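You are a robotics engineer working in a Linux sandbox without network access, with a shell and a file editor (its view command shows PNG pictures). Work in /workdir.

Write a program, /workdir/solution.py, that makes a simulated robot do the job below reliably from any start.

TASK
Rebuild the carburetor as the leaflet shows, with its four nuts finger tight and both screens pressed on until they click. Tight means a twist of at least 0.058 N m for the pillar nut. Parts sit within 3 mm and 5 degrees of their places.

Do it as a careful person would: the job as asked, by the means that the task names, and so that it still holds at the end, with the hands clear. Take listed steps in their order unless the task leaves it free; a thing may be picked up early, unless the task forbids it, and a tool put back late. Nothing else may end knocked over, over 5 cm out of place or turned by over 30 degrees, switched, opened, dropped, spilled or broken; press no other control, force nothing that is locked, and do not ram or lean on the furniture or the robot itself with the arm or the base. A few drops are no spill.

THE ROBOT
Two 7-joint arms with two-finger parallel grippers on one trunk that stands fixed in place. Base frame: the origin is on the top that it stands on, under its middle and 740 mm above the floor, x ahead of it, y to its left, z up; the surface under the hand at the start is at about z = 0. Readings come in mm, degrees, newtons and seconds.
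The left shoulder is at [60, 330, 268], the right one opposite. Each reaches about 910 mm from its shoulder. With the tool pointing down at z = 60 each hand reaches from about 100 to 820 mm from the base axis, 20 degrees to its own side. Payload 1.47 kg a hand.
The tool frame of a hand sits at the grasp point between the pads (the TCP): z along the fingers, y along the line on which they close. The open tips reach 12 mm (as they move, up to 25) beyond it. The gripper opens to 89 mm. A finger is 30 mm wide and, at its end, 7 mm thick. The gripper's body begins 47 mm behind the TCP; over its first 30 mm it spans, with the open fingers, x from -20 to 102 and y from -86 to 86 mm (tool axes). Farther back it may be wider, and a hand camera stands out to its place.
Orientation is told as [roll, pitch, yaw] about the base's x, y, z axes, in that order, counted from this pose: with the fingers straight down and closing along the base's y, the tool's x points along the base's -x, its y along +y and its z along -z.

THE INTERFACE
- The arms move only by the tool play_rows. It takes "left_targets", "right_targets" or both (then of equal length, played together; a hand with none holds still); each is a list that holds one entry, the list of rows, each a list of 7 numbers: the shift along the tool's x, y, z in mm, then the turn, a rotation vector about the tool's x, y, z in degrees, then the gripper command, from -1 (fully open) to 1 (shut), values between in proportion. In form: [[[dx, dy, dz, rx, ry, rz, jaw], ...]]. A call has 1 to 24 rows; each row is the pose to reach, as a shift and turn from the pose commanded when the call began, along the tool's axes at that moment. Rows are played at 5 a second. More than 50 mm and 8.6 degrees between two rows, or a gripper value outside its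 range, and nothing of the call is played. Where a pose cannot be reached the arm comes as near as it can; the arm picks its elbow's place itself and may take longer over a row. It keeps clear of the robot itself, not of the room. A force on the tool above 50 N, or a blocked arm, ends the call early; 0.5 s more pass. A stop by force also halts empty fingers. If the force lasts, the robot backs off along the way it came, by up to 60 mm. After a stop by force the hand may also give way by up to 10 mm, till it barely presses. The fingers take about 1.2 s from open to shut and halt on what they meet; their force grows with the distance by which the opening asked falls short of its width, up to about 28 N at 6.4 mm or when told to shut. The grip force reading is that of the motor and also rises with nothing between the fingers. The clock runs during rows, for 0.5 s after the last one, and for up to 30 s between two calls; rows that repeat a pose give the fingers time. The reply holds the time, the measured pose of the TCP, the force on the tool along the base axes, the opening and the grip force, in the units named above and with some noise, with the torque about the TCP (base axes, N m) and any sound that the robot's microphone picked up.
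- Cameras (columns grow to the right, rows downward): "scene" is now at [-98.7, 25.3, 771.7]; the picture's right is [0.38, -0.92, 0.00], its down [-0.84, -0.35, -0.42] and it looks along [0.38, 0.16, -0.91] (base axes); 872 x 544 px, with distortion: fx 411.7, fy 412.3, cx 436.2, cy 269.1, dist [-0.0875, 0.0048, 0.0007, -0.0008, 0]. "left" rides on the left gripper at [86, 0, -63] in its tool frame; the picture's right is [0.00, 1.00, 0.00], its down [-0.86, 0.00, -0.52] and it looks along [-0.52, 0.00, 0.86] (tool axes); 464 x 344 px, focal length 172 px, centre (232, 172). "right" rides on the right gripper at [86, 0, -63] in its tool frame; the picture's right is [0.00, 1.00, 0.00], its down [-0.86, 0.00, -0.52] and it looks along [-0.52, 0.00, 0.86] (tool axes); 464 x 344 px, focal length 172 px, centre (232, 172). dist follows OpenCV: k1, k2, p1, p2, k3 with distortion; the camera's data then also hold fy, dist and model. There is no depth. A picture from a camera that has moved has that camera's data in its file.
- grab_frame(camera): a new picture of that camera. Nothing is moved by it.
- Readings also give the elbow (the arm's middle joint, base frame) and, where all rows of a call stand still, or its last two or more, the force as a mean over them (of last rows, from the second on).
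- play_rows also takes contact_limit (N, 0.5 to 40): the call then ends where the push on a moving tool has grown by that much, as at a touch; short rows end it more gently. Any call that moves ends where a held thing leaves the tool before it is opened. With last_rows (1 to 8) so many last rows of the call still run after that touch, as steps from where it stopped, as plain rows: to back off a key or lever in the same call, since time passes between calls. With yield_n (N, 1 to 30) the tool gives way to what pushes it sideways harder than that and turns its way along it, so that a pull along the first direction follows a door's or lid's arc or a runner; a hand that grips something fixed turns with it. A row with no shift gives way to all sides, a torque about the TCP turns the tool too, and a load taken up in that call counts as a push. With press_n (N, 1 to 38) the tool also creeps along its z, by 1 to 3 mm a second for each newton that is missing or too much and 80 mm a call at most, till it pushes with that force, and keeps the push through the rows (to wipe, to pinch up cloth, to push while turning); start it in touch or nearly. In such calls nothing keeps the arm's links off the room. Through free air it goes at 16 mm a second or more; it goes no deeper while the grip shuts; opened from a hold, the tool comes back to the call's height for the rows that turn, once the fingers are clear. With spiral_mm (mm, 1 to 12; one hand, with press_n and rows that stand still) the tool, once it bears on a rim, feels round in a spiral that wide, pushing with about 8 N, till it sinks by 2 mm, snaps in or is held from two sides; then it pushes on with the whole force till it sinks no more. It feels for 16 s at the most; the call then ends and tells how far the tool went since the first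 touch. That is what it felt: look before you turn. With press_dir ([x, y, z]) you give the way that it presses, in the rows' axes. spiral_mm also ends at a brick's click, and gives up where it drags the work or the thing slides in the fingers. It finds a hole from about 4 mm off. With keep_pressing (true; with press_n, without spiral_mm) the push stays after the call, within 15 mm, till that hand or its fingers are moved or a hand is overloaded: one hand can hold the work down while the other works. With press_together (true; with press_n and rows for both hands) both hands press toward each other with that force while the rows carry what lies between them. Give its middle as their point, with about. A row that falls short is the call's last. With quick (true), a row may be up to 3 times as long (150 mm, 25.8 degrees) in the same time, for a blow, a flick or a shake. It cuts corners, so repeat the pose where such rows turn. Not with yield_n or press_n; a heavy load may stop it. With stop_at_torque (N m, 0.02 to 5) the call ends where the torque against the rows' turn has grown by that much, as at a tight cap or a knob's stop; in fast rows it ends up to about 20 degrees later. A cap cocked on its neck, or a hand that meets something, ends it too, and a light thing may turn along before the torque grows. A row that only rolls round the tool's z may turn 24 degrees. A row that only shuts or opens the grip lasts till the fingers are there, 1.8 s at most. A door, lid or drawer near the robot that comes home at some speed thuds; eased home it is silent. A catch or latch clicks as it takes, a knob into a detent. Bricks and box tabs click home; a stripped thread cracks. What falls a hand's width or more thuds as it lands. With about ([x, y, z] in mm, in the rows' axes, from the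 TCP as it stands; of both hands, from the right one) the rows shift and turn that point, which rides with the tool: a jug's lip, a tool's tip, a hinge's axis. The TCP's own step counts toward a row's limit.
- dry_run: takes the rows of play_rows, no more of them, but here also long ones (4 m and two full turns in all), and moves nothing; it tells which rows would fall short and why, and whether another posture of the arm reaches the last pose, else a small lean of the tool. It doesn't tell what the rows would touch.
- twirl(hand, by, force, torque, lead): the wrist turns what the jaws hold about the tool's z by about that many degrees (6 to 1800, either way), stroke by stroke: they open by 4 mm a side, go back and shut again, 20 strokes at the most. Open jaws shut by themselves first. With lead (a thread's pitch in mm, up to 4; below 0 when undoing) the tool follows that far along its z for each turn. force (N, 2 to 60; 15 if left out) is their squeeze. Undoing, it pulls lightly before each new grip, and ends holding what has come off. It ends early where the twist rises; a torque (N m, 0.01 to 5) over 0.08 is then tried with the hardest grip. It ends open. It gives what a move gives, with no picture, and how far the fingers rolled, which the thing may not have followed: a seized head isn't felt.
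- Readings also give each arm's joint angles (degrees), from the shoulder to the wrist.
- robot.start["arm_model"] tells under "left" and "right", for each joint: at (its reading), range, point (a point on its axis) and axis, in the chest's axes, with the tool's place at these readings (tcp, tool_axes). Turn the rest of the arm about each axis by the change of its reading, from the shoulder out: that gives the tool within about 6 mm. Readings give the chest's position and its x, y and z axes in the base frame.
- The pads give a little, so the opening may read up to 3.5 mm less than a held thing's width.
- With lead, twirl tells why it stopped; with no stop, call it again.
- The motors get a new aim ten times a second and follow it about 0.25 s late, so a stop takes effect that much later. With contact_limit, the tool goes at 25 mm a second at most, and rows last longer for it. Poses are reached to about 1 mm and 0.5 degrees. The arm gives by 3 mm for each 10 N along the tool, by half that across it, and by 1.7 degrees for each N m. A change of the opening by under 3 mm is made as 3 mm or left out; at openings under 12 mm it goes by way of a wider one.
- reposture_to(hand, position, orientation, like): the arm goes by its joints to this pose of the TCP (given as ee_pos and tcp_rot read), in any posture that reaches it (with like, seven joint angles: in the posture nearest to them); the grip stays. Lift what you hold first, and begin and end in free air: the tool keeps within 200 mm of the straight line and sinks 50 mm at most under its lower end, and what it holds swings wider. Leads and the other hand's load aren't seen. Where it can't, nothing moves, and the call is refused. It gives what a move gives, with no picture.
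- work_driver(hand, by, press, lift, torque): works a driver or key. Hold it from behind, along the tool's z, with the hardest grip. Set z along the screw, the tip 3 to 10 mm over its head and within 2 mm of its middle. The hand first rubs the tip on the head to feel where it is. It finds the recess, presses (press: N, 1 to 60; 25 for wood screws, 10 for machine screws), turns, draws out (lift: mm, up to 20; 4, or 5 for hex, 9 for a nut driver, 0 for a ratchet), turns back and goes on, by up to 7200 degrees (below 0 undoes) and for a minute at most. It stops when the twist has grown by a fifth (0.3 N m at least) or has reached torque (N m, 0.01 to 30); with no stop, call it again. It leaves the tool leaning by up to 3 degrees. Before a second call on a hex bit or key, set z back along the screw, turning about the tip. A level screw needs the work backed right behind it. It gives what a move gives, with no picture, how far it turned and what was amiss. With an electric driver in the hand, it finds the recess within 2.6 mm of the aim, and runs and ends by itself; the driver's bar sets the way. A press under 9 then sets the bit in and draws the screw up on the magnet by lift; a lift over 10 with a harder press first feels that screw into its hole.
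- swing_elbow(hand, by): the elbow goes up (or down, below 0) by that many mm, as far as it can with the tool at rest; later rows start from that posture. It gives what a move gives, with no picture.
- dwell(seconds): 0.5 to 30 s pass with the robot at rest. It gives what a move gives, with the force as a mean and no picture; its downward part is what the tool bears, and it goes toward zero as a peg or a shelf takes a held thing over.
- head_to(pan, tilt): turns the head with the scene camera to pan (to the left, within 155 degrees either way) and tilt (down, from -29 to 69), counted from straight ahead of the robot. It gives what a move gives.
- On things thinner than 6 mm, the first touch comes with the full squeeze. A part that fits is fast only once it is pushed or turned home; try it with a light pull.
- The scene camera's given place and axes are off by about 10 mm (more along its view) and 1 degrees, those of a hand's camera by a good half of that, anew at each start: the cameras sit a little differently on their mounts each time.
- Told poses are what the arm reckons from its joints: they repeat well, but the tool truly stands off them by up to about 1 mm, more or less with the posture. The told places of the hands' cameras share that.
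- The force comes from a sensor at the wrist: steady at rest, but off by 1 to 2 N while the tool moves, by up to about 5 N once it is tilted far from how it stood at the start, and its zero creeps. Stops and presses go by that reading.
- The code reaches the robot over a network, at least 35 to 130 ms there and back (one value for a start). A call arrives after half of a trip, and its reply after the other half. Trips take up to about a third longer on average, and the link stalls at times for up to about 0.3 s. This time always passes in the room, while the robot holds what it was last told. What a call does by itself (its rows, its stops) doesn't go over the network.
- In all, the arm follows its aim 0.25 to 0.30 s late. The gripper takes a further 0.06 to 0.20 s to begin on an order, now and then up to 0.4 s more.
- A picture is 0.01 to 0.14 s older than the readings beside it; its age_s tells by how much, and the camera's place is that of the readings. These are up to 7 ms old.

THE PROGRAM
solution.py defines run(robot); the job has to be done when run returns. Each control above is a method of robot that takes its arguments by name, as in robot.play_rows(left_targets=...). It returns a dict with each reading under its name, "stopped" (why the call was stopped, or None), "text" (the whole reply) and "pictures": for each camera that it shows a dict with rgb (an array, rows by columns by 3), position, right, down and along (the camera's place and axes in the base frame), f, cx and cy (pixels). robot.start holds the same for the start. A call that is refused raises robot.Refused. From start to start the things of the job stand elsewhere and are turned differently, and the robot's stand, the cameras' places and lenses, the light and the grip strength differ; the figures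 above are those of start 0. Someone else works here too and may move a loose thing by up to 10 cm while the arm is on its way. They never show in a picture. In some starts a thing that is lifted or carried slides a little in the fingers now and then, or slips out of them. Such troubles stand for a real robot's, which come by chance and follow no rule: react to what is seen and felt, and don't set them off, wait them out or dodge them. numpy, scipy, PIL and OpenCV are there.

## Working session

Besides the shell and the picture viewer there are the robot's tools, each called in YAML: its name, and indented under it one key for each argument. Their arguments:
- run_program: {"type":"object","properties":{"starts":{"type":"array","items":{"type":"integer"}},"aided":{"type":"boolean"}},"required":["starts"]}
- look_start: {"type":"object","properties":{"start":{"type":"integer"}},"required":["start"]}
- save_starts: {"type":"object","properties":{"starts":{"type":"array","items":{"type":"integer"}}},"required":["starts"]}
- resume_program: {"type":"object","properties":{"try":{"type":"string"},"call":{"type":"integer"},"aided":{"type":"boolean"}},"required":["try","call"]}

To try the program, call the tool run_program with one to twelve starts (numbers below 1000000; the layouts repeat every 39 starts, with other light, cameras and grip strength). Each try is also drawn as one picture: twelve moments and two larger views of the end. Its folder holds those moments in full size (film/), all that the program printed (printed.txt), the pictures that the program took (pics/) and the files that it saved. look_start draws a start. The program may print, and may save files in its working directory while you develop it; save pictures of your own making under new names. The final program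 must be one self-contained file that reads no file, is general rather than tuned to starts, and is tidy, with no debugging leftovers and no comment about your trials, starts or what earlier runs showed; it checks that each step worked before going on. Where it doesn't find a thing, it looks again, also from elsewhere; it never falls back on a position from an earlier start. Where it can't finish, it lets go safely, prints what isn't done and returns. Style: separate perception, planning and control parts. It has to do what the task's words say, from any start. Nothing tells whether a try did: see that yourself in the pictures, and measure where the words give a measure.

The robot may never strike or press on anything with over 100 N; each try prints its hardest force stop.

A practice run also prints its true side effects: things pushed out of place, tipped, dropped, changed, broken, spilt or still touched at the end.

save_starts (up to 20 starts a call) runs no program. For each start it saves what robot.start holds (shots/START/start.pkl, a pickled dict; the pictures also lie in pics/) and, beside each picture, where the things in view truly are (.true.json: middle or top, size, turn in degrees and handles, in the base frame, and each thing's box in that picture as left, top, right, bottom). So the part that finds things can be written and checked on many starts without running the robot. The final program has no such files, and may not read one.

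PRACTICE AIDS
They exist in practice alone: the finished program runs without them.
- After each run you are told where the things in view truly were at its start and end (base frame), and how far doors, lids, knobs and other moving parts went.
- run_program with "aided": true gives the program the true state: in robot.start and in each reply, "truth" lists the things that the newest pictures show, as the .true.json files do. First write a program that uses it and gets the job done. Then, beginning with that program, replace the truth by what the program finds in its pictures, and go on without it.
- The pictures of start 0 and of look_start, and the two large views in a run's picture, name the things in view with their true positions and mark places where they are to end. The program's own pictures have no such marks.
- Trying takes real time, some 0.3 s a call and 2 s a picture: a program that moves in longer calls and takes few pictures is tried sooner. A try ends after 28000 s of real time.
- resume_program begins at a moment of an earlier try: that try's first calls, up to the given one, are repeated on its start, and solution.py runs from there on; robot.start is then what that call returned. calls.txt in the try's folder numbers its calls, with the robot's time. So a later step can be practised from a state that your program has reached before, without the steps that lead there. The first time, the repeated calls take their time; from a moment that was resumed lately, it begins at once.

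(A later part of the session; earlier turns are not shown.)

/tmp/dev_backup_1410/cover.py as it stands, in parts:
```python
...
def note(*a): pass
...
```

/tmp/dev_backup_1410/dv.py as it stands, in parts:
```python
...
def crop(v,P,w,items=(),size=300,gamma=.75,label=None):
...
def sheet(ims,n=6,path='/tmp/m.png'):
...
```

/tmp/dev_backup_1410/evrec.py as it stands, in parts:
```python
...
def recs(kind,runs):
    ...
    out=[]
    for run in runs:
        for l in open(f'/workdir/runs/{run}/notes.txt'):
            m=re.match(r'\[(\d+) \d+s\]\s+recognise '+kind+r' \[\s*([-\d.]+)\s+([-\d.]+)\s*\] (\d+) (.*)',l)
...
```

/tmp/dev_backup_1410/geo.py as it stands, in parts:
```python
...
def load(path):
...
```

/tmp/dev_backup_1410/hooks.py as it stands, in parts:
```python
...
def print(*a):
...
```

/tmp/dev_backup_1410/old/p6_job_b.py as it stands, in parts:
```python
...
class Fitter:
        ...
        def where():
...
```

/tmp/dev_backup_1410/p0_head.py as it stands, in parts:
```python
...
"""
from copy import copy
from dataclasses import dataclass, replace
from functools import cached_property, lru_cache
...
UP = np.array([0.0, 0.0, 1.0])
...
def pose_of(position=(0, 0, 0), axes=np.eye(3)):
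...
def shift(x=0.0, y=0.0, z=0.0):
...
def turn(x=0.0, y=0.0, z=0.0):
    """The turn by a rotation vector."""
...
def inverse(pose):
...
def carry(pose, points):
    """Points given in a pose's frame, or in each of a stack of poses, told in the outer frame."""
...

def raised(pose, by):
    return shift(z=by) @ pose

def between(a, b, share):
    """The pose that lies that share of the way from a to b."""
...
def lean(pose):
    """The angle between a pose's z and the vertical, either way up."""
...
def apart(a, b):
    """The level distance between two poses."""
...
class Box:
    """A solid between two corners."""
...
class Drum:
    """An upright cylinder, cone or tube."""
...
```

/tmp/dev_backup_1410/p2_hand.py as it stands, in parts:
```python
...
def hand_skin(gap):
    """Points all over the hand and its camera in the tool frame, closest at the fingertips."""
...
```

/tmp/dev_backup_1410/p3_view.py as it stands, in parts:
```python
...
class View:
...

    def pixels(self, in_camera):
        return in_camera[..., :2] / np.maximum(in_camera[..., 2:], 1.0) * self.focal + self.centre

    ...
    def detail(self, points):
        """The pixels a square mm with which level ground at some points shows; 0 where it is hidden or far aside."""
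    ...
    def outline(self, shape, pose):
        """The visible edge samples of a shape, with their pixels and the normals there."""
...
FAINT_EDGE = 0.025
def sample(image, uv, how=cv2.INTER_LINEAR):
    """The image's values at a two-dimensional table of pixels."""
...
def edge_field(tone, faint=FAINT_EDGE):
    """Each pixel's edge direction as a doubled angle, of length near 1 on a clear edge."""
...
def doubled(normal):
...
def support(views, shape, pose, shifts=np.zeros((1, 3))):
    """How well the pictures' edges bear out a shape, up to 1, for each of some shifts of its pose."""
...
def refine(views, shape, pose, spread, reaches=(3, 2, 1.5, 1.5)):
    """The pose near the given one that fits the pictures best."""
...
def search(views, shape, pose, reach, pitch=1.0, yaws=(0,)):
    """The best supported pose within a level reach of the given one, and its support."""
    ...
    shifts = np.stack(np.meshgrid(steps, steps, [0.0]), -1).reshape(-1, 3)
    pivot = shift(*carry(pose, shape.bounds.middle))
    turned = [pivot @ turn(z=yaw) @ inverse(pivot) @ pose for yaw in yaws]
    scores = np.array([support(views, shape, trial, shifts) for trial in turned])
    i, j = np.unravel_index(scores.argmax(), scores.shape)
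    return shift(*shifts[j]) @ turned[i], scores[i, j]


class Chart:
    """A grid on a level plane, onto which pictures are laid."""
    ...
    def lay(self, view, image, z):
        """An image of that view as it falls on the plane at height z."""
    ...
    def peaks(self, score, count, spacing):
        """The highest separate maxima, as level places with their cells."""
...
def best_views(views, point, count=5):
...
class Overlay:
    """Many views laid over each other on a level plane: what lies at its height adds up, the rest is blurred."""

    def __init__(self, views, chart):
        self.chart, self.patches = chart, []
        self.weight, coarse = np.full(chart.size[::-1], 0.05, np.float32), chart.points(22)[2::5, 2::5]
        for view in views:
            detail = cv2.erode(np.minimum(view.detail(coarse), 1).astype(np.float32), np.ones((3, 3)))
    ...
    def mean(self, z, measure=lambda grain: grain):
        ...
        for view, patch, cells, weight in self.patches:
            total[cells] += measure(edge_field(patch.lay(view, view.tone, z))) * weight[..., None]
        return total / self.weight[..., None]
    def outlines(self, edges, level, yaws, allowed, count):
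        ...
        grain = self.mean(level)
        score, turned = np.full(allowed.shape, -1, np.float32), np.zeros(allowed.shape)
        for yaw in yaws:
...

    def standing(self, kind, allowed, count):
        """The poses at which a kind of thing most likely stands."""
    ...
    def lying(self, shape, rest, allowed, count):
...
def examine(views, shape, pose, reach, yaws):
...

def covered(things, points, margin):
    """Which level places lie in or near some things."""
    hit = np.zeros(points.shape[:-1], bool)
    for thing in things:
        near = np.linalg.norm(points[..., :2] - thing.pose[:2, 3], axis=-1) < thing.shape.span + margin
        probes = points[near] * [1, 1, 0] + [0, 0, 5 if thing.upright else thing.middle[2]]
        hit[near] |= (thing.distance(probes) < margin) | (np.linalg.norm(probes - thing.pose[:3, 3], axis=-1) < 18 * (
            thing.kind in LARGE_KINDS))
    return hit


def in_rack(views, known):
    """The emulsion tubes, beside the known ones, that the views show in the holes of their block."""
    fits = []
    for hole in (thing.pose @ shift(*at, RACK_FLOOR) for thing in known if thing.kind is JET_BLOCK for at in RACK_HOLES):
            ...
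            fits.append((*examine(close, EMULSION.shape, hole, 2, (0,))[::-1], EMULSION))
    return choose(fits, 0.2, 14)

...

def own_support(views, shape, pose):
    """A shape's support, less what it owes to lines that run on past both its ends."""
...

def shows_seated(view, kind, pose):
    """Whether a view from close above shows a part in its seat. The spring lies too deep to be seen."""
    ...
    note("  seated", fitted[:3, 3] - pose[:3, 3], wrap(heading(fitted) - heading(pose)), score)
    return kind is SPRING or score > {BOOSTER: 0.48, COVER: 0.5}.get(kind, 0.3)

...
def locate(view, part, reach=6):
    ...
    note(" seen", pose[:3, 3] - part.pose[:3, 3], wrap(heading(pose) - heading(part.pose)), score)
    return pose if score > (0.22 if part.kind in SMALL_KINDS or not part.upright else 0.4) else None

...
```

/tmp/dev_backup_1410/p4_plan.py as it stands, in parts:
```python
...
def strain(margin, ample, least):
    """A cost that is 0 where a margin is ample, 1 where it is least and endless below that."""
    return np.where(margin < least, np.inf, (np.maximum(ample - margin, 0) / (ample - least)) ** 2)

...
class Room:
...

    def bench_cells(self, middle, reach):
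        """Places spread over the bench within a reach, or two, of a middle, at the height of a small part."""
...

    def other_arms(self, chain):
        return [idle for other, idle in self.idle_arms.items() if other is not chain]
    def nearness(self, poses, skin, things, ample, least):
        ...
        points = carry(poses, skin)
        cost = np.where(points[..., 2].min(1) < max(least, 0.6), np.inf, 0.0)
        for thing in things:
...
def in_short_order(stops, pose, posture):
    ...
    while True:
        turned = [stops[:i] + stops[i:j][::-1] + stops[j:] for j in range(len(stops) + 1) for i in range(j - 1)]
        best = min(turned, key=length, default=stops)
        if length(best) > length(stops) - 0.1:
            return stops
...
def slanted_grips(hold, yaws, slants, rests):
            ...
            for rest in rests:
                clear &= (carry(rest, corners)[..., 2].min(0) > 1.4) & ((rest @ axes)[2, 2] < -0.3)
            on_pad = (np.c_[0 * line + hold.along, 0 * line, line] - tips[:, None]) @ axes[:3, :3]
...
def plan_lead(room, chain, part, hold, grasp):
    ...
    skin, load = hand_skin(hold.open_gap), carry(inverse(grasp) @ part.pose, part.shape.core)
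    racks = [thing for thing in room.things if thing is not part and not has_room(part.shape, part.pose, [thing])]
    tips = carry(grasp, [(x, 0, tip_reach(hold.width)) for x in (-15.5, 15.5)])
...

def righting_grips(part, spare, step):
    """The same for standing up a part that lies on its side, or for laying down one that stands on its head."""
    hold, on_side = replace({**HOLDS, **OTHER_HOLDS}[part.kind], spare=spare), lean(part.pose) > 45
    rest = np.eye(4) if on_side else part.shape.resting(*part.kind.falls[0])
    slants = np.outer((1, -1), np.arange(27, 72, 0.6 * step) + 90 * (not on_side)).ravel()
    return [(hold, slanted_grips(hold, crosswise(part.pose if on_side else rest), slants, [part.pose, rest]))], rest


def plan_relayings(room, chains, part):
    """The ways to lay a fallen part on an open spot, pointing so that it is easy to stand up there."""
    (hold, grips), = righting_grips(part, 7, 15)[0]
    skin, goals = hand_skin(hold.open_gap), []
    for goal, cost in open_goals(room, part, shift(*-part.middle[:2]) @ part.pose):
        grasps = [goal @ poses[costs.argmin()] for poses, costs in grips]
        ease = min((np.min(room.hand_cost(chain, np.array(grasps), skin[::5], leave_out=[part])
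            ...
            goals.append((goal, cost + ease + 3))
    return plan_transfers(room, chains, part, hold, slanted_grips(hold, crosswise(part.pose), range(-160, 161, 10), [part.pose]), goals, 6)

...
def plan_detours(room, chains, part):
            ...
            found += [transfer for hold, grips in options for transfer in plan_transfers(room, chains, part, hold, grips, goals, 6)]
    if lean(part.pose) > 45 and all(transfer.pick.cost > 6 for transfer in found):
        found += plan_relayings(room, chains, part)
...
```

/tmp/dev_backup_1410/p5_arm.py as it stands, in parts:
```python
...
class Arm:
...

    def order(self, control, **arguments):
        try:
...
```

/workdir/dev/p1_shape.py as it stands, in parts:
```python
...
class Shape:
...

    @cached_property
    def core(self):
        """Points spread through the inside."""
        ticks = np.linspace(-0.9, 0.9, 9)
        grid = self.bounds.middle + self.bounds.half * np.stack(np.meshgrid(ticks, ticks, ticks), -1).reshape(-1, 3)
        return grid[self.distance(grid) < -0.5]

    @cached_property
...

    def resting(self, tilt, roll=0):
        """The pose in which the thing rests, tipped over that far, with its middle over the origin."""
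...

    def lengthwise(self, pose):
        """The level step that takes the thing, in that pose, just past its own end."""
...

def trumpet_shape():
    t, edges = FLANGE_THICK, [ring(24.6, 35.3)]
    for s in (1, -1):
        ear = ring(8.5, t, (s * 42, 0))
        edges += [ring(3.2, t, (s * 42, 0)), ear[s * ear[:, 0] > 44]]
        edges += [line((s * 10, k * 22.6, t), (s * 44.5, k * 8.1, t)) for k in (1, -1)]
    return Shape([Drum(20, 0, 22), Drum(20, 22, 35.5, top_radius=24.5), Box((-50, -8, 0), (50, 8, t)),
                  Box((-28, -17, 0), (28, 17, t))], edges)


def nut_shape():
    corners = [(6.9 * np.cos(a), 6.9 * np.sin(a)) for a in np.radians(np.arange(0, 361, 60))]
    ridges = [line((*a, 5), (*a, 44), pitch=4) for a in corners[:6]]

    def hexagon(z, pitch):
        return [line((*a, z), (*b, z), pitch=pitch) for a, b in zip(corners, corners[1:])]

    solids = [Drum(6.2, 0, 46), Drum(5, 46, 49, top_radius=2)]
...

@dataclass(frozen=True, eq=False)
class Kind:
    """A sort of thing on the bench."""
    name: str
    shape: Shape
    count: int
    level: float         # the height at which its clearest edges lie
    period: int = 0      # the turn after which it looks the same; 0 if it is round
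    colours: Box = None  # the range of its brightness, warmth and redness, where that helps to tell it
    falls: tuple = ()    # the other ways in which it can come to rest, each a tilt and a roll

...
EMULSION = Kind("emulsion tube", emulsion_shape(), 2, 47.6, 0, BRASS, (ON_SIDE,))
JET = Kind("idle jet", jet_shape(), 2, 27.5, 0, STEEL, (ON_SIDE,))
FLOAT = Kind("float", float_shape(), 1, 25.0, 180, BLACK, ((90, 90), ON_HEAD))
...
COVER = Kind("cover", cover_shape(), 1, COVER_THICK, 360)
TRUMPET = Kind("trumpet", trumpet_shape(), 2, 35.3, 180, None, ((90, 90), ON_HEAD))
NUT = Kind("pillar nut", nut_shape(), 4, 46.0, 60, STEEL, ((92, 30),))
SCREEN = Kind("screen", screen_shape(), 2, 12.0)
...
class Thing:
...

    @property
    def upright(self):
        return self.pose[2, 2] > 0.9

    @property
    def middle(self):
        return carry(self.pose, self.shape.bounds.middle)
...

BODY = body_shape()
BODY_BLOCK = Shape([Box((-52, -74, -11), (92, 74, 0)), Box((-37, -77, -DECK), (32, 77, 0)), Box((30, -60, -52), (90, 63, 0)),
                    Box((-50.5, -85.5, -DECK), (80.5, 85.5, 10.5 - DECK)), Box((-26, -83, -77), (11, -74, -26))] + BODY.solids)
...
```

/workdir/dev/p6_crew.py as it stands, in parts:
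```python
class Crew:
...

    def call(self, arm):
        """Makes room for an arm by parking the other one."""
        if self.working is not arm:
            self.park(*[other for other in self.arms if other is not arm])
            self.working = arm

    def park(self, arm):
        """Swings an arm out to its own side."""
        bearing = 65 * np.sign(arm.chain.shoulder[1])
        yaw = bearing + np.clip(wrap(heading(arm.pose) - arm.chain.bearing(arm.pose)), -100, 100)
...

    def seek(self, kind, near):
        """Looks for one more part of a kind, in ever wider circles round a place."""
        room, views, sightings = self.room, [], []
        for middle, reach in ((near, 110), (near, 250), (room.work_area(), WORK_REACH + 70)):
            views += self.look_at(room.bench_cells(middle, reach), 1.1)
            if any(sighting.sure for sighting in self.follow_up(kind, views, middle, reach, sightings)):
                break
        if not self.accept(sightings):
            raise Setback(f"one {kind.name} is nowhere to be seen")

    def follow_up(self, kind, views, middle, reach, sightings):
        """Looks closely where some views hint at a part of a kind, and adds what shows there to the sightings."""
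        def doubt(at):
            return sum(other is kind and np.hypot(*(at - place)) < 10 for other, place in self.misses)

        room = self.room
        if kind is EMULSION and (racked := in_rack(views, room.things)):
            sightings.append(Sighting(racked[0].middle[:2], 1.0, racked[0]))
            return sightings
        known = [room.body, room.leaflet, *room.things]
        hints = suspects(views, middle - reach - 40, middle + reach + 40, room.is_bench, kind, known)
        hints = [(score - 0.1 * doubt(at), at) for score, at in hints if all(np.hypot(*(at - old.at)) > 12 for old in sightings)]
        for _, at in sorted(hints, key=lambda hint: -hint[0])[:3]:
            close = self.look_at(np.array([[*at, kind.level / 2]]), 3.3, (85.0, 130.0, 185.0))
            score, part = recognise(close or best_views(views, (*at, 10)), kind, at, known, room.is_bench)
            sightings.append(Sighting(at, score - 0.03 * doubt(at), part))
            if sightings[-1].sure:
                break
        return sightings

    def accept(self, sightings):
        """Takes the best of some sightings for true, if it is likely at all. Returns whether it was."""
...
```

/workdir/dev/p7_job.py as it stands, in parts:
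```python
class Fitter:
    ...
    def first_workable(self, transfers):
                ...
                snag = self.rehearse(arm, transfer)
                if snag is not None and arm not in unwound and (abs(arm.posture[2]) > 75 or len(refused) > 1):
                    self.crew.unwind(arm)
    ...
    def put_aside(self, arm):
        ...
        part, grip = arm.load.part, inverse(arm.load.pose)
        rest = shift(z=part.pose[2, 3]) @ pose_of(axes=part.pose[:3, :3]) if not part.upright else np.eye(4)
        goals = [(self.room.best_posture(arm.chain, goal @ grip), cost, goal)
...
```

View /tmp/m.png

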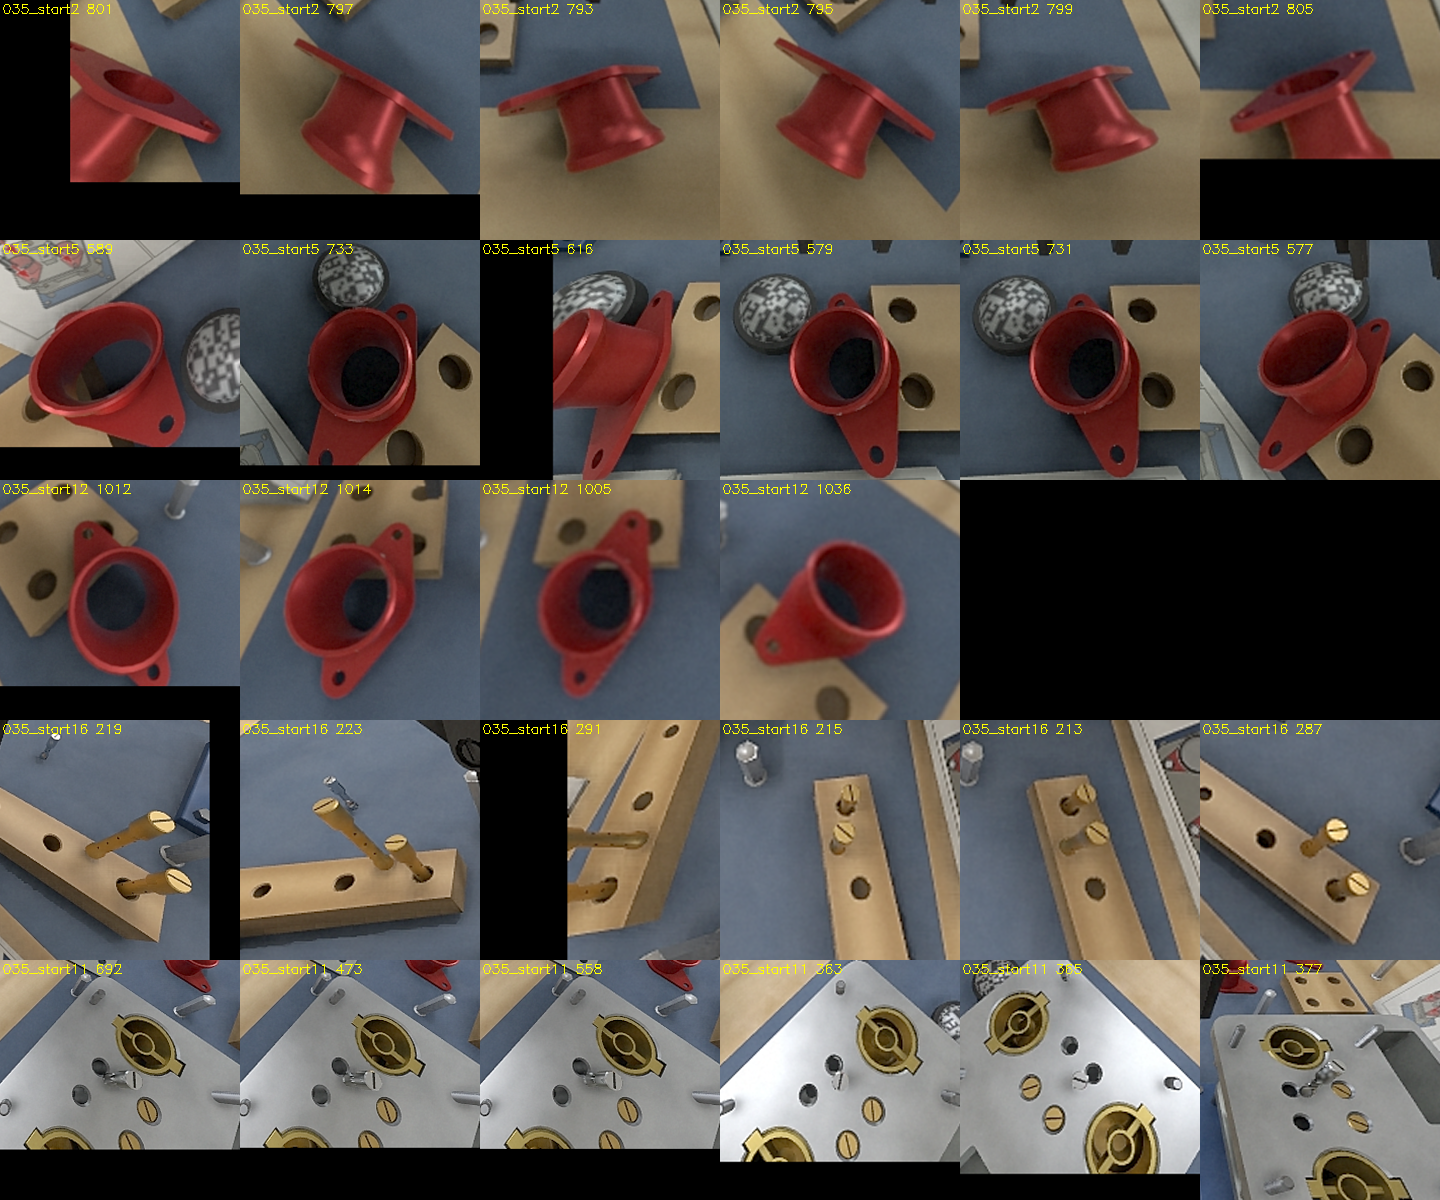

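```bash
cd /workdir/dev; cat > /tmp/e.py <<'E'
exec(open('sub.py').read())
f='p0_head.py'
sub(f,'from copy import copy\n','from collections.abc import Callable\nfrom copy import copy\n')
sub(f,'''def raised(pose, by):
''','''def tipped(pose, about, by):
    """The pose turned round a point by a rotation vector."""
    return shift(*about) @ turn(*by) @ shift(*-about) @ pose


def raised(pose, by):
''')
f='p1_shape.py'
between(f,'    def resting(self','    def lengthwise','''    def grounded(self, pose, floor=0.0):
        """The pose raised or lowered until the thing touches a level surface."""
        return raised(pose, floor - carry(pose, self.fallen.edges[:, :3])[:, 2].min())

    def resting(self, tilt, roll=0):
        """The pose in which the thing rests, tipped over that far, with its middle over the origin."""
        return self.grounded(turn(y=tilt) @ turn(z=roll) @ shift(*-self.bounds.middle))

''')
between(f,'def trumpet_shape','def nut_shape','''def trumpet_shape():
    def flange(z):
        edges = []
        for s in (1, -1):
            ear = ring(8.5, z, (s * 42, 0))
            edges += [ring(3.2, z, (s * 42, 0)), ear[s * ear[:, 0] > 44]]
            edges += [line((s * 10, k * 22.6, z), (s * 44.5, k * 8.1, z)) for k in (1, -1)]
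        return edges

    t, bell = FLANGE_THICK, turned((20, FLANGE_THICK), (20, 22), (24.5, 32), (24.5, 35.5))
    solids = [*bell, Drum(24, 0, t), *(Box((-x, -y, 0), (x, y, t)) for x, y in ((50, 5.5), (38, 10.5), (27, 15)))]
    shape = Shape(solids, [ring(24.6, 35.3), *flange(t)])
    shape.fallen = Shape(solids, [ring(24.6, 35.5), *flange(t), *flange(0)], 2 * [(drum, EITHER) for drum in bell])
    return shape


''')
sub(f,'JET = Kind("idle jet", jet_shape(), 2, 27.5, 0, STEEL, (ON_SIDE,))','JET = Kind("idle jet", jet_shape(), 2, 27.5, 0, STEEL, ((89, 0),))')
sub(f,'None, ((90, 90), ON_HEAD))\nNUT','None, ((90, 67), (90, 113), ON_HEAD))\nNUT')
sub(f,'''        return self.pose[2, 2] > 0.9
''','''        return self.pose[2, 2] > 0.75

    @property
    def on_side(self):
        return abs(self.pose[2, 2]) <= 0.75
''')
sub(f,'''BODY = body_shape()
''','''@dataclass(frozen=True, eq=False)
class Ground:
    """A level surface on which a loose part may come to rest."""
    height: float
    holds: Callable       # tells which places lie over it
    thing: Thing = None   # what it belongs to, unless it is the bench


BODY = body_shape()
''')

f='p3_view.py'
sub(f,'''    def pixels(self, in_camera):
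''','''    @cached_property
    def crisp(self):
        """The edge directions without those of soft edges, such as a shadow's."""
        return edge_field(self.tone, 3 * FAINT_EDGE)

    def pixels(self, in_camera):
''')
sub(f,'''    pivot = shift(*carry(pose, shape.bounds.middle))
    turned = [pivot @ turn(z=yaw) @ inverse(pivot) @ pose for yaw in yaws]
    scores = np.array([support(views, shape, trial, shifts) for trial in turned])
    i, j = np.unravel_index(scores.argmax(), scores.shape)
    return shift(*shifts[j]) @ turned[i], scores[i, j]
''','''    trials = [tipped(pose, carry(pose, shape.bounds.middle), yaw * UP) for yaw in yaws]
    scores = np.array([support(views, shape, trial, shifts) for trial in trials])
    i, j = np.unravel_index(scores.argmax(), scores.shape)
    return shift(*shifts[j]) @ trials[i], scores[i, j]
''')
sub(f,'''    def __init__(self, views, chart):
        self.chart, self.patches = chart, []
        self.weight, coarse = np.full(chart.size[::-1], 0.05, np.float32), chart.points(22)[2::5, 2::5]
''','''    def __init__(self, views, chart, floor=0.0):
        self.chart, self.floor, self.patches = chart, floor, []
        self.weight, coarse = np.full(chart.size[::-1], 0.05, np.float32), chart.points(floor + 22)[2::5, 2::5]
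''')
sub(f,"patch.lay(view, view.tone, z)))","patch.lay(view, view.tone, self.floor + z)))")
between(f,'        score, turned = np.full(allowed','    def standing','''        score, spin = np.full(allowed.shape, -1, np.float32), np.zeros(allowed.shape)
        for yaw in yaws:
            response = np.where(allowed, self.chart.response(grain, edges, yaw), -1)
            score, spin = np.maximum(score, response), np.where(response > score, yaw, spin)
        return [shift(*at, self.floor) @ turn(z=spin[cell]) for at, cell in self.chart.peaks(score, count, 20) if allowed[cell]]

''')
between(f,'def covered','def in_rack','''def covered(things, points, margin):
    """Which places on a level surface lie under or near some things."""
    hit = np.zeros(points.shape[:-1], bool)
    for thing in things:
        near = np.linalg.norm(points[..., :2] - thing.pose[:2, 3], axis=-1) < thing.shape.span + margin
        probes = points[near] + 5 * UP
        if not thing.upright:
            probes[:, 2] = np.clip(thing.middle[2], probes[:, 2], probes[:, 2] + 20)
        in_bore = (np.linalg.norm(probes - thing.pose[:3, 3], axis=-1) < 18) & (thing.kind in LARGE_KINDS)
        hit[near] |= in_bore | (thing.distance(probes) < margin)
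    return hit


''')
sub(f,"    return choose(fits, 0.2, 14)","    return choose(fits, 0.3, 14)")
between(f,'def own_support','def shows_seated','''def flank_support(views, shape, pose):
    """The support that crisp edges give to the weaker of a lying thing's two flanks."""
    across, votes, sides = np.cross(UP, shape.lengthwise(pose)) @ pose[:3, :3], [[0, 0]], [[True, False]]
    for view in views:
        edges, uv, normal = view.outline(shape, pose)
        if len(edges):
            votes.append((sample(view.crisp, uv[None])[0] * doubled(normal)).sum(1))
            sides.append(edges[:, :3] @ across > 0)
    votes, sides = np.concatenate(votes), np.concatenate(sides)
    return min(votes[sides].mean(), votes[~sides].mean())


def own_support(views, part):
    """A part's support, less what it owes to lines that run on past both its ends, or to a shadow beside an edge."""
    here, *beyond = support(views, part.shape, part.pose, np.outer((0, 1, -1), part.shape.lengthwise(part.pose)))
    thin = part.kind in SMALL_KINDS and part.on_side and not part.shape.fuzzy
    return min(here - max(0.0, min(beyond)), flank_support(views, part.shape, part.pose) if thin else 1.0)


def has_room(part, things):
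    """Whether a part can be where it is without lying inside some things."""
    core = carry(part.pose, part.shape.core)
    return all((thing.distance(core) < -2).mean() < 0.05 for thing in things)


def touches(part, things):
    return any(thing.distance(carry(part.pose, part.shape.fallen.edges[:, :3])).min() < 3 for thing in things)


def suspects(views, low, high, ground, kind, known):
    """Places on a ground, between two corners, where a part of a kind may stand or lie, each with its support."""
    if ground.thing:
        middle, span = ground.thing.middle[:2], np.linalg.norm(ground.thing.shape.bounds.half[:2])
        low, high = np.maximum(low, middle - span - 40), np.minimum(high, middle + span + 40)
    if (high - low).min() < 40:
        return []
    others = [thing for thing in known if thing is not ground.thing]
    overlay = Overlay(views, Chart(low, high, 1.25 if kind in SMALL_KINDS else 2.0), ground.height)
    points = overlay.chart.points(ground.height)
    free = ground.holds(points) & ~covered(others, points, 2)
    trials = [(kind.shape, pose, trial_yaws(kind)) for pose in overlay.standing(kind, free, 5)]
    for fall in kind.falls:
        shape = kind.shape.fallen
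        trials += [(shape, pose, range(-12, 13, 4)) for pose in overlay.lying(shape, shape.resting(*fall), free, 8)]
    fits = []
    for shape, pose, yaws in trials:
        close = best_views(views, carry(pose, shape.bounds.middle), 6)
        if close:
            part = Thing(shape, examine(close, shape, pose, 5, yaws)[0], kind)
            may_lean = part.upright and kind in LARGE_KINDS
            if has_its_colour(close, kind, part.pose) and (may_lean or has_room(part, others)):
                fits.append((own_support(close, part), np.r_[part.middle[:2], ground.height]))
    places = []
    for score, at in sorted(fits, key=lambda fit: -fit[0]):
        if score > 0.17 and all(np.linalg.norm(at - other) > 12 for _, other in places):
            places.append((score, at))
    note("  suspects", kind.name, [(round(float(score), 2), at.round()) for score, at in places[:4]])
    return places


@dataclass
class Sighting:
    """What a close look at a place showed."""
    at: np.ndarray
    score: float
    part: Thing

    @property
    def likely(self):
        return self.score > 0.3 and (self.score > 0.36 or self.part.kind in SMALL_KINDS)

    @property
    def sure(self):
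        return self.score > 0.42 and (self.score > 0.52 or self.part.kind in SMALL_KINDS)


def propped(views, part, floor):
    """The part as it fits the views best if it leans, with one side on a level surface."""
    trials = [part.shape.grounded(tipped(part.pose, part.middle, tilt * turn(z=way)[:3, 0]), floor)
              for tilt in (10, 20, 30) for way in range(0, 360, 45)]
    yaws = (0, -10, 10) if part.kind.period or not part.upright else (0,)
    starts = sorted((search(views, part.shape, pose, 12, 2.0, yaws) for pose in trials), key=lambda start: -start[1])
    poses = [refine(views, part.shape, pose, (3, 3, 3, 5, 5, 5), (4, 3, 2, 1.5, 1.5)) for pose, _ in starts[:3]]
    return Thing(part.shape, max(poses, key=lambda pose: support(views, part.shape, pose)[0]), part.kind)


def recognise(views, kind, at, ground, known):
    """The support of a part of a kind whose middle is over a place on a ground, and the part as it most likely rests."""
    others, fits = [thing for thing in known if thing is not ground.thing], []

    def consider(part, handicap=0.0):
        if has_its_colour(views, kind, part.pose) and has_room(part, others):
            fits.append((own_support(views, part) - handicap, part))

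    for fall in (None, *kind.falls):
        shape = kind.shape.fallen if fall else kind.shape
        rest = shape.resting(*fall) if fall else shift(*-shape.bounds.middle[:2])
        yaws = range(0, 360 if fall else kind.period or 1, 6)
        rough, _ = search(views, shape, shift(*at) @ rest, 7.5, 1.5, yaws)
        for flip in (0, 180) if fall else (0,):
            start = tipped(rough, carry(rough, shape.bounds.middle), flip * UP)
            pose, score = examine(views, shape, start, 5, range(-6, 7, 2) if len(yaws) > 1 else (0,))
            part = Thing(shape, shape.grounded(pose, ground.height) if fall else pose, kind)
            if ground.holds(part.middle):
                consider(part)
            if 0.15 < score < 0.7 and (kind in LARGE_KINDS) == part.upright and touches(part, known):
                leaning = propped(views, part, ground.height)
                if touches(leaning, known):
                    consider(leaning, 0.1)
    note("  recognise", kind.name, at, len(views), [(round(float(s), 2), round(lean(t.pose))) for s, t in fits])
    return max(fits, key=lambda fit: fit[0], default=(0.0, None))


''')
sub(f,"{BOOSTER: 0.48, COVER: 0.5}.get(kind, 0.3)","0.5")
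sub(f,"(0.22 if part.kind in SMALL_KINDS or not part.upright else 0.4)","(0.22 if part.kind in SMALL_KINDS or not part.upright else 0.45)")

f='p4_plan.py'
between(f,'    def bench_cells','    def other_arms','''    def grounds(self, kind):
        """Where a part of a kind may rest: on the bench, on the flat top of a thing, or in a hole of its block."""
        def top_of(thing):
            height = thing.pose[2, 3] + thing.shape.solids[0].high[2]
            return Ground(height, lambda points: thing.distance(points * [1, 1, 0] + height * UP) < 1, thing)

        def holes_of(block):
            holes = carry(block.pose, [(*at, 0) for at in RACK_HOLES])[:, :2]
            return Ground(RACK_FLOOR, lambda points: np.linalg.norm(points[..., None, :2] - holes, axis=-1).min(-1) < 3, block)

        flat = [self.body, *(thing for thing in self.things if thing.kind in (COVER, JET_BLOCK, NUT_BLOCK))]
        racks = [thing for thing in flat if thing.kind is JET_BLOCK and kind is EMULSION]
        return [Ground(0.0, self.is_bench), *map(top_of, flat), *map(holes_of, racks)]

    def bench_cells(self, middle, reach):
        """Places spread over the bench within a reach, or two, of a middle, at the height of a small part."""
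        cells = Chart(middle - reach, middle + reach, 25).points(25).reshape(-1, 3)
        return cells[self.is_bench(cells) & (np.abs(cells[:, :2] - middle) <= reach).all(1)]

    def deck_cells(self):
        """The same for the top of the body."""
        return carry(self.body.pose, Chart((-40, -60), None, 30, (5, 5)).points(25).reshape(-1, 3))

''')
sub(f,"< max(least, 0.6), np.inf","< least, np.inf")
sub(f,"clear &= (carry(rest, corners)[..., 2].min(0) > 1.4) & ((rest @ axes)[2, 2] < -0.3)","clear &= (carry(rest, corners)[..., 2].min(0) > min(1.4, hold.width / 11)) & ((rest @ axes)[2, 2] < -0.3)")
sub(f,"not has_room(part.shape, part.pose, [thing])","not has_room(part, [thing])")
between(f,'def righting_grips','def plan_relayings','''def righting_grips(part, spare, step):
    """The same for standing up a part that lies on its side, or for laying down one that stands on its head."""
    hold, now = replace({**HOLDS, **OTHER_HOLDS}[part.kind], spare=spare), part.shape.grounded(part.pose)
    rest = np.eye(4) if part.on_side else part.shape.resting(*part.kind.falls[0])
    slants = np.outer((1, -1), np.arange(27, 72, 0.6 * step) + 90 * (not part.on_side)).ravel()
    return [(hold, slanted_grips(hold, crosswise(now if part.on_side else rest), slants, [now, rest]))], rest


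''')
sub(f,'''    skin, goals = hand_skin(hold.open_gap), []
    for goal, cost in open_goals(room, part, shift(*-part.middle[:2]) @ part.pose):
''','''    skin, now, goals = hand_skin(hold.open_gap), part.shape.grounded(part.pose), []
    for goal, cost in open_goals(room, part, shift(*-part.middle[:2]) @ now):
''')
sub(f,"slanted_grips(hold, crosswise(part.pose), range(-160, 161, 10), [part.pose]), goals, 6)","slanted_grips(hold, crosswise(now), range(-160, 161, 10), [now]), goals, 6)")
sub(f,"    if lean(part.pose) > 45 and all(","    if part.on_side and all(")
sub(f,'''        turned = [stops[:i] + stops[i:j][::-1] + stops[j:] for j in range(len(stops) + 1) for i in range(j - 1)]
        best = min(turned, key=length, default=stops)
''','''        orders = [stops[:i] + stops[i:j][::-1] + stops[j:] for j in range(len(stops) + 1) for i in range(j - 1)]
        best = min(orders, key=length, default=stops)
''')

f='p5_arm.py'
sub(f,'''    def order(self, control''','''    @property
    def twisted(self):
        """Whether the shoulder has wound itself up, as it does bit by bit over many moves."""
        return abs(self.posture[0]) > 145 or abs(self.posture[2]) > 85

    def order(self, control''')

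f='p6_crew.py'
between(f,'    def call(self','    def park','''    def call(self, arm):
        """Readies an arm for work, and makes room for it by parking the other one."""
        if self.working is not arm:
            self.park(*[other for other in self.arms if other is not arm])
            self.working = arm
        if arm.twisted and not arm.load:
            self.unwind(arm)

''')
between(f,'    def seek(self','    def accept','''    def seek(self, kind, near):
        """Looks for one more part of a kind, in ever wider circles round a place."""
        room, views, sightings = self.room, [], []
        for middle, reach in ((near, 110), (near, 250), (room.work_area(), WORK_REACH + 70)):
            if apart(shift(*middle), room.body.pose) < np.min(reach) + 60:
                views += self.look_at(room.deck_cells(), 1.6, (DECK + 135,))
            views += self.look_at(room.bench_cells(middle, reach), 1.1)
            if any(sighting.sure for sighting in self.follow_up(kind, views, middle, reach, sightings)):
                break
        if not self.accept(sightings):
            raise Setback(f"one {kind.name} is nowhere to be seen")

    def follow_up(self, kind, views, middle, reach, sightings):
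        """Looks closely where some views hint at a part of a kind, and adds what shows there to the sightings."""
        def doubt(at):
            return sum(other is kind and np.hypot(*(at[:2] - place)) < 10 for other, place in self.misses)

        known = [self.room.body, self.room.leaflet, *self.room.things]
        hints = [(score - 0.1 * doubt(at), at, ground) for ground in self.room.grounds(kind)
                 for score, at in suspects(views, middle - reach - 40, middle + reach + 40, ground, kind, known)
                 if all(np.linalg.norm(at - old.at) > 12 for old in sightings)]
        for _, at, ground in sorted(hints, key=lambda hint: -hint[0])[:4]:
            close = self.look_at(at[None] + kind.level / 2 * UP, 3.3, ground.height + np.array([85, 130, 185]))
            score, part = recognise(close or best_views(views, at + 10 * UP), kind, at, ground, known)
            sightings.append(Sighting(at, score - 0.03 * doubt(at), part))
            if sightings[-1].sure:
                break
        return sightings

''')
f='p7_job.py'
sub(f,"(abs(arm.posture[2]) > 75 or len(refused) > 1)","(abs(arm.posture[2]) > 60 or len(refused) > 1)")
sub(f,"rest = shift(z=part.pose[2, 3]) @ pose_of(axes=part.pose[:3, :3]) if not part.upright else np.eye(4)","rest = np.eye(4) if part.upright else part.shape.grounded(pose_of(axes=part.pose[:3, :3]))")
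E
python3 - < /tmp/e.py; grep -n "turned\b" p*.py | head -20; cat evplan.py; ls ../runs/035_start5
```

```text
p0_head.py:55:    """The pose shifted by step[:3] and turned about its own origin by step[3:], in the outer axes."""
p0_head.py:60:    """The pose turned round a point by a rotation vector."""
p1_shape.py:138:def turned(*profile):
p1_shape.py:139:    """The solids of a turned part, from pairs of radius and height."""
p1_shape.py:144:    return Shape(turned((4.6, 0), (4.6, 5), (3.6, 7), (3.6, 34), (5, 36), (5, 48)), [ring(5, 47.6)],
p1_shape.py:149:    return Shape(turned((3.4, 0), (3.4, 5), (2.2, 9), (2.2, 11), (3.9, 17), (3.9, 28)), [ring(4.05, 27.5)],
p1_shape.py:188:    t, bell = FLANGE_THICK, turned((20, FLANGE_THICK), (20, 22), (24.5, 32), (24.5, 35.5))
p3_view.py:182:        """The support of level edges, turned by yaw, for their origin at each grid point."""
exec(open('det.py').read())
def setup(s):
    b,F,leaf=pickle.load(open(f'/workdir/dev/stock/{s}.pkl','rb'))
    room,C=new_room(s,b); room.things=[Thing(K[n].shape,p,K[n]) for n,p in F]
    room.leaflet=Thing(LEAFLET,leaf)
    for t in truth(s):
        k=NAME.get(t['name'])
        if k in SMALL_KINDS and room.count(k)<k.count and all(np.hypot(*(f.pose[:2,3]-t['centre'][:2]))>8 for f in room.things if f.kind is k):
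            room.things.append(Thing(k.shape,shift(*t['centre'][:2],4*(k is EMULSION)),k))
    return room,C,b
calls.txt
film
film.png
log.pkl
notes.txt
pics
printed.txt
solution.py
state_121.pkl
state_138.pkl
state_157.pkl
state_214.pkl
state_256.pkl
state_275.pkl
state_303.pkl
state_320.pkl
state_421.pkl
state_535.pkl
state_554.pkl
state_712.pkl
state_75.pkl
state_754.pkl
state_786.pkl
state_815.pkl
state_850.pkl
state_900.pkl
state_93.pkl
state_932.pkl
```

```bash
cd /workdir/dev; cat >> evrec.py <<'E'
def state(run,call):
    kinds={k.name:k for k in LARGE_KINDS+SMALL_KINDS}
    class U(pickle.Unpickler):
        def persistent_load(self,i):
            return {"kind":lambda n:kinds[n],"shape":lambda n:kinds[n].shape,"robot":lambda n:None,"seat":lambda n:[s for st in STEPS for s in st][n],"class":lambda n:globals()[n]}[i[0]](i[1])
    c=max(int(p[p.rindex('_')+1:-4]) for p in glob.glob(f'/workdir/runs/{run}/state_*.pkl') if int(p[p.rindex('_')+1:-4])<=call)
    f=U(open(f'/workdir/runs/{run}/state_{c}.pkl','rb')).load()
    old=f.room; room=Room([a.chain for a in f.crew.arms],old.body.pose); room.leaflet=Thing(LEAFLET,old.leaflet.pose)
    room.things=[Thing(t.kind.shape if t.upright else t.kind.shape.fallen,t.pose,t.kind) for t in old.things]
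    f.room=f.crew.room=room
    return f
E
grep -n -E "INJECTED|slipped|suspects|recognise|FOUND" ../runs/035_start2/notes.txt | grep -E "^[0-9]+:\[(7[6-9]|8[0-1])" | cut -c1-200 | sed 's/np.float64//g; s/array//g'; for a in 5:55 5:56 5:57 12:100 12:101 16:20 16:21 16:22 11:36 11:37 11:38; do grep -E "^\[${a#*:}[0-9] " ../runs/035_start${a%:*}/notes.txt | grep -E "INJECTED|slipped|suspects|recognise|FOUND|PLAN" | sed 's/np.float64//g; s/array//g' | cut -c1-150 | sed "s/^/${a%:*} /"; done
```

```text
234:[777 1602s] INJECTED trumpet [490.9 278.5 103. ]
237:[789 1635s]   suspects trumpet [((0.31), ([543., 391.])), ((0.26), ([544., 355.])), ((0.23), ([457., 435.])), ((0.21), ([583., 325.])), 
238:[795 1654s]   recognise trumpet [542.85 390.63] 2 [((0.13), 0), ((0.12), 90), ((0.08), 90), ((0.07), 0), ((0.07), 0)]
239:[799 1660s]   recognise trumpet [544.26 355.25] 2 [((0.23), 0), ((0.27), 90), ((0.12), 90), ((0.2), 0), ((0.2), 0)]
240:[803 1668s]   recognise trumpet [456.73 435.09] 2 [((0.08), 0), ((0.18), 90), ((0.09), 90), ((0.08), 0), ((0.08), 0)]
5 [557 1026s] PLAN trumpet [544. 419.] left 0.21 0.0 lean 0 0 lead [ 0.  0. 28.] gap 61.5 to [305. 120. 124.] [  40.  -18.    3.  141.    1.   57. -137.
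5 [565 1046s] INJECTED trumpet [449.1 220.3 131.9]
5 [575 1060s]   suspects trumpet [((0.46), ([476., 246.])), ((0.28), ([525., 304.])), ((0.25), ([418., 119.])), ((0.22), ([435., 245.])), ((0.21), ([403
5 [579 1071s]   recognise trumpet [475.51 245.81] 2 [((0.37), 0), ((0.23), 90), ((0.14), 90), ((0.12), 0), ((0.12), 0)]
12 [1001 2003s] INJECTED trumpet [448.3 457.9 104. ]
12 [1010 2021s]   suspects trumpet [((0.4), ([460., 531.])), ((0.25), ([406., 459.]))]
12 [1014 2035s]   recognise trumpet [460.34 530.89] 2 [((0.36), 0), ((0.17), 90), ((0.1), 90), ((0.16), 0), ((0.16), 0)]
12 [1018 2042s]   recognise trumpet [406.23 459.09] 2 [((0.13), 0), ((0.23), 90), ((0.06), 90), ((0.11), 0), ((0.11), 0)]
16 [207 443s] INJECTED emulsion tube [443.6 238.6 147. ]
16 [215 458s]   suspects emulsion tube [((0.28), ([569., 156.])), ((0.26), ([538., 365.]))]
16 [219 466s]   recognise emulsion tube [569.02 155.58] 2 []
16 [223 472s]   recognise emulsion tube [538.45 365.03] 2 [((0.23), 90), ((0.2), 90)]
11 [360 645s] PRINT Setback: the idle jet slipped out of the fingers.
11 [377 676s]   suspects idle jet [((0.34), ([398., 400.])), ((0.28), ([233., 579.])), ((0.26), ([271., 300.])), ((0.26), ([241., 528.])), ((0.25), ([390
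11 [385 689s]   recognise idle jet [397.98 400.31] 4 [((0.05), 0)]
11 [389 695s]   recognise idle jet [233.02 578.79] 2 [((0.12), 0)]
```

```bash
cd /workdir/dev; cat > /tmp/b.py <<'E'
exec(open('evrec.py').read())
import time
CASES=[('035_start2',777,789,801,TRUMPET,(490.9,278.5),(545,356,20)),('035_start5',565,575,590,TRUMPET,(449,220),(474,245,25)),('035_start12',1001,1010,1018,TRUMPET,(448,458),(461,525,25)),
('035_start16',207,215,291,EMULSION,(443,238),(474,197,46)),('035_start11',360,377,560,JET,(290,435),(298,433,132))]
ims=[]; OUT=[]
for run,c0,c1,c2,kind,near,true in CASES:
    f=state(run,c0); room=f.room
    plan=[l for l in open(f'/workdir/runs/{run}/notes.txt') if ' PLAN '+kind.name in l and int(l[1:l.index(' ')])<=c0][-1]
    xy=np.array(re.search(r'\[\s*([-\d.]+)\s+([-\d.]+)\s*\] (left|right)',plan).groups()[:2],float)
    room.things.remove(min((t for t in room.things if t.kind is kind),key=lambda t:np.hypot(*(t.pose[:2,3]-xy))))
    V=views(run,c0,c1); W=views(run,c0,c2)
    for v in W+V: v.screens+=room.screens()
    known=[room.body,room.leaflet,*room.things]; near=np.array(near); t=time.time()
    H=sorted([(s,at,g) for g in room.grounds(kind) for s,at in suspects(V,near-150,near+150,g,kind,known)],key=lambda h:-h[0])
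    print(run,len(V),[(round(float(s),2),at.round().tolist()) for s,at,g in H[:5]],round(time.time()-t,1))
    for s,at,g in H[:5]:
        if np.hypot(*(at[:2]-true[:2]))<20:
            B=best_views(W,at+[0,0,kind.level/2],3); t=time.time()
            sc,p=recognise(B,kind,at,g,known); print('   ->',round(sc,2),p and (p.middle,lean(p.pose)),round(time.time()-t,1))
            if p: ims+=[crop(v,p.middle,65 if kind is TRUMPET else 35,[(p.shape,p.pose)],size=250,label=f"{run} {sc:.2f}") for v in (B*3)[:3]]; OUT.append((run,c0,kind.name,p.pose,xy)); break
pickle.dump(OUT,open('/tmp/found.pkl','wb'))
sheet(ims,6)
E
time python3 - < /tmp/b.py
```

```text
035_start2 3 [(0.7, [545.0, 356.0, 0.0]), (0.29, [541.0, 390.0, 0.0]), (0.26, [447.0, 263.0, 15.0]), (0.25, [503.0, 195.0, 0.0]), (0.23, [535.0, 407.0, 0.0])] 13.9
   -> 0.56 (array([544.78, 356.12,  24.6 ]), np.float64(89.99999999999999)) 4.0
035_start5 4 [(0.47, [475.0, 246.0, 0.0]), (0.31, [341.0, 111.0, 124.0]), (0.31, [309.0, 103.0, 124.0]), (0.25, [317.0, 112.0, 124.0]), (0.25, [488.0, 282.0, 15.0])] 22.3
   -> 0.66 (array([475.77, 248.86,  25.65]), np.float64(25.187822243335386)) 4.8
035_start12 3 [(0.42, [465.0, 532.0, 0.0]), (0.33, [456.0, 518.0, 0.0]), (0.26, [531.0, 452.0, 0.0]), (0.23, [448.0, 485.0, 16.0]), (0.22, [451.0, 544.0, 0.0])] 13.4
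   -> 0.67 (array([461.25, 523.56,  26.96]), np.float64(11.870815199039496)) 4.6
035_start16 3 [(0.57, [474.0, 197.0, 22.0]), (0.28, [482.0, 174.0, 4.0]), (0.26, [541.0, 332.0, 0.0]), (0.25, [479.0, 174.0, 22.0]), (0.24, [540.0, 348.0, 0.0])] 3.3
   -> 0.7 (array([473.12, 196.79,  45.84]), np.float64(0.0)) 2.2
035_start11 8 [(0.46, [390.0, 395.0, 0.0]), (0.4, [396.0, 439.0, 118.0]), (0.37, [232.0, 545.0, 0.0]), (0.37, [355.0, 435.0, 118.0]), (0.32, [316.0, 435.0, 118.0])] 3.2
   -> 0.41 (array([307.16, 426.42, 131.99]), np.float64(0.0)) 1.8
real	1m17.739s
user	1m16.372s
sys	0m1.251s
```

View /tmp/m.png

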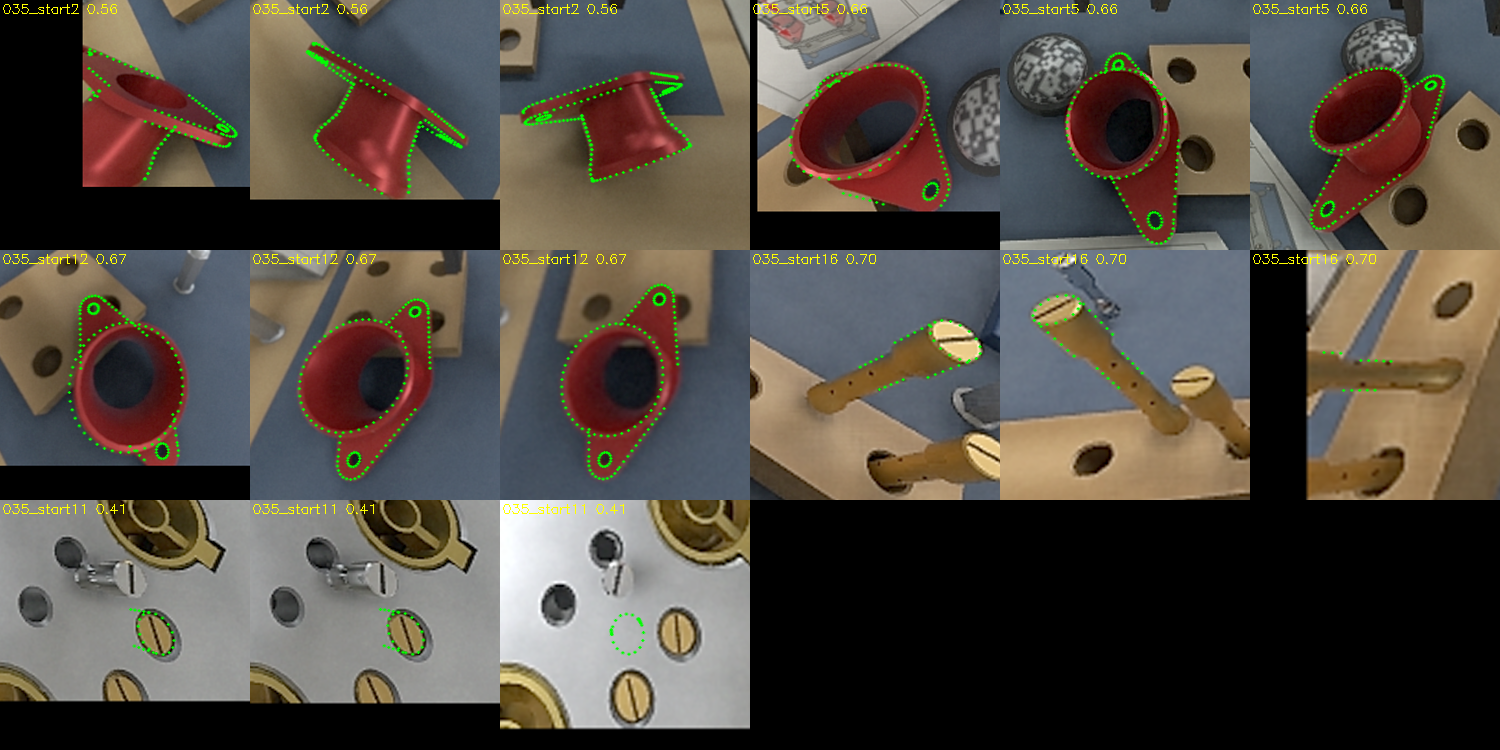

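```bash
cd /workdir/dev; cat > /tmp/a.py <<'E'
exec(open('evrec.py').read())
run='035_start11'; f=state(run,360); room=f.room
W=views(run,360,700)
for v in W: v.screens+=room.screens()
at=np.array([298,433,118.])
D=np.array([v.detail(at[None]+[0,0,14])[0] for v in W]); idx=np.argsort(-D)[:14]
B=[]
for k in idx:
    if all(np.linalg.norm(W[k].camera[:3,3]-b.camera[:3,3])>20 for b in B): B.append(W[k])
pose,s=examine(B,JET.shape,shift(*at),6,(0,)); print(pose[:3,3],s)
print([(v.call,round(float(v.detail(at[None]+[0,0,14])[0]),2),round(support([v],JET.shape,pose)[0],2),round(support([v],JET.shape.fallen,pose)[0],2)) for v in B])
sheet([crop(v,pose[:3,3]+[0,0,14],25,[(JET.shape,pose)],size=250) for v in B],6)
E
time python3 - < /tmp/a.py
```

```text
[297.37 432.87 118.09] 0.3656178770820307
[(692, 3.91, np.float64(0.53), np.float64(0.29)), (363, 2.03, np.float64(0.35), np.float64(0.08)), (377, 1.47, np.float64(0.44), np.float64(0.56)), (640, 1.37, np.float64(0.42), np.float64(0.44)), (580, 0.98, np.float64(0.18), np.float64(0.42)), (369, 0.86, np.float64(0.39), np.float64(0.41)), (367, 0.85, np.float64(0.14), np.float64(0.47)), (513, 0.83, np.float64(0.46), np.float64(0.57)), (517, 0.58, np.float64(0.41), np.float64(0.51))]
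real	0m2.903s
user	0m2.474s
sys	0m0.414s
```

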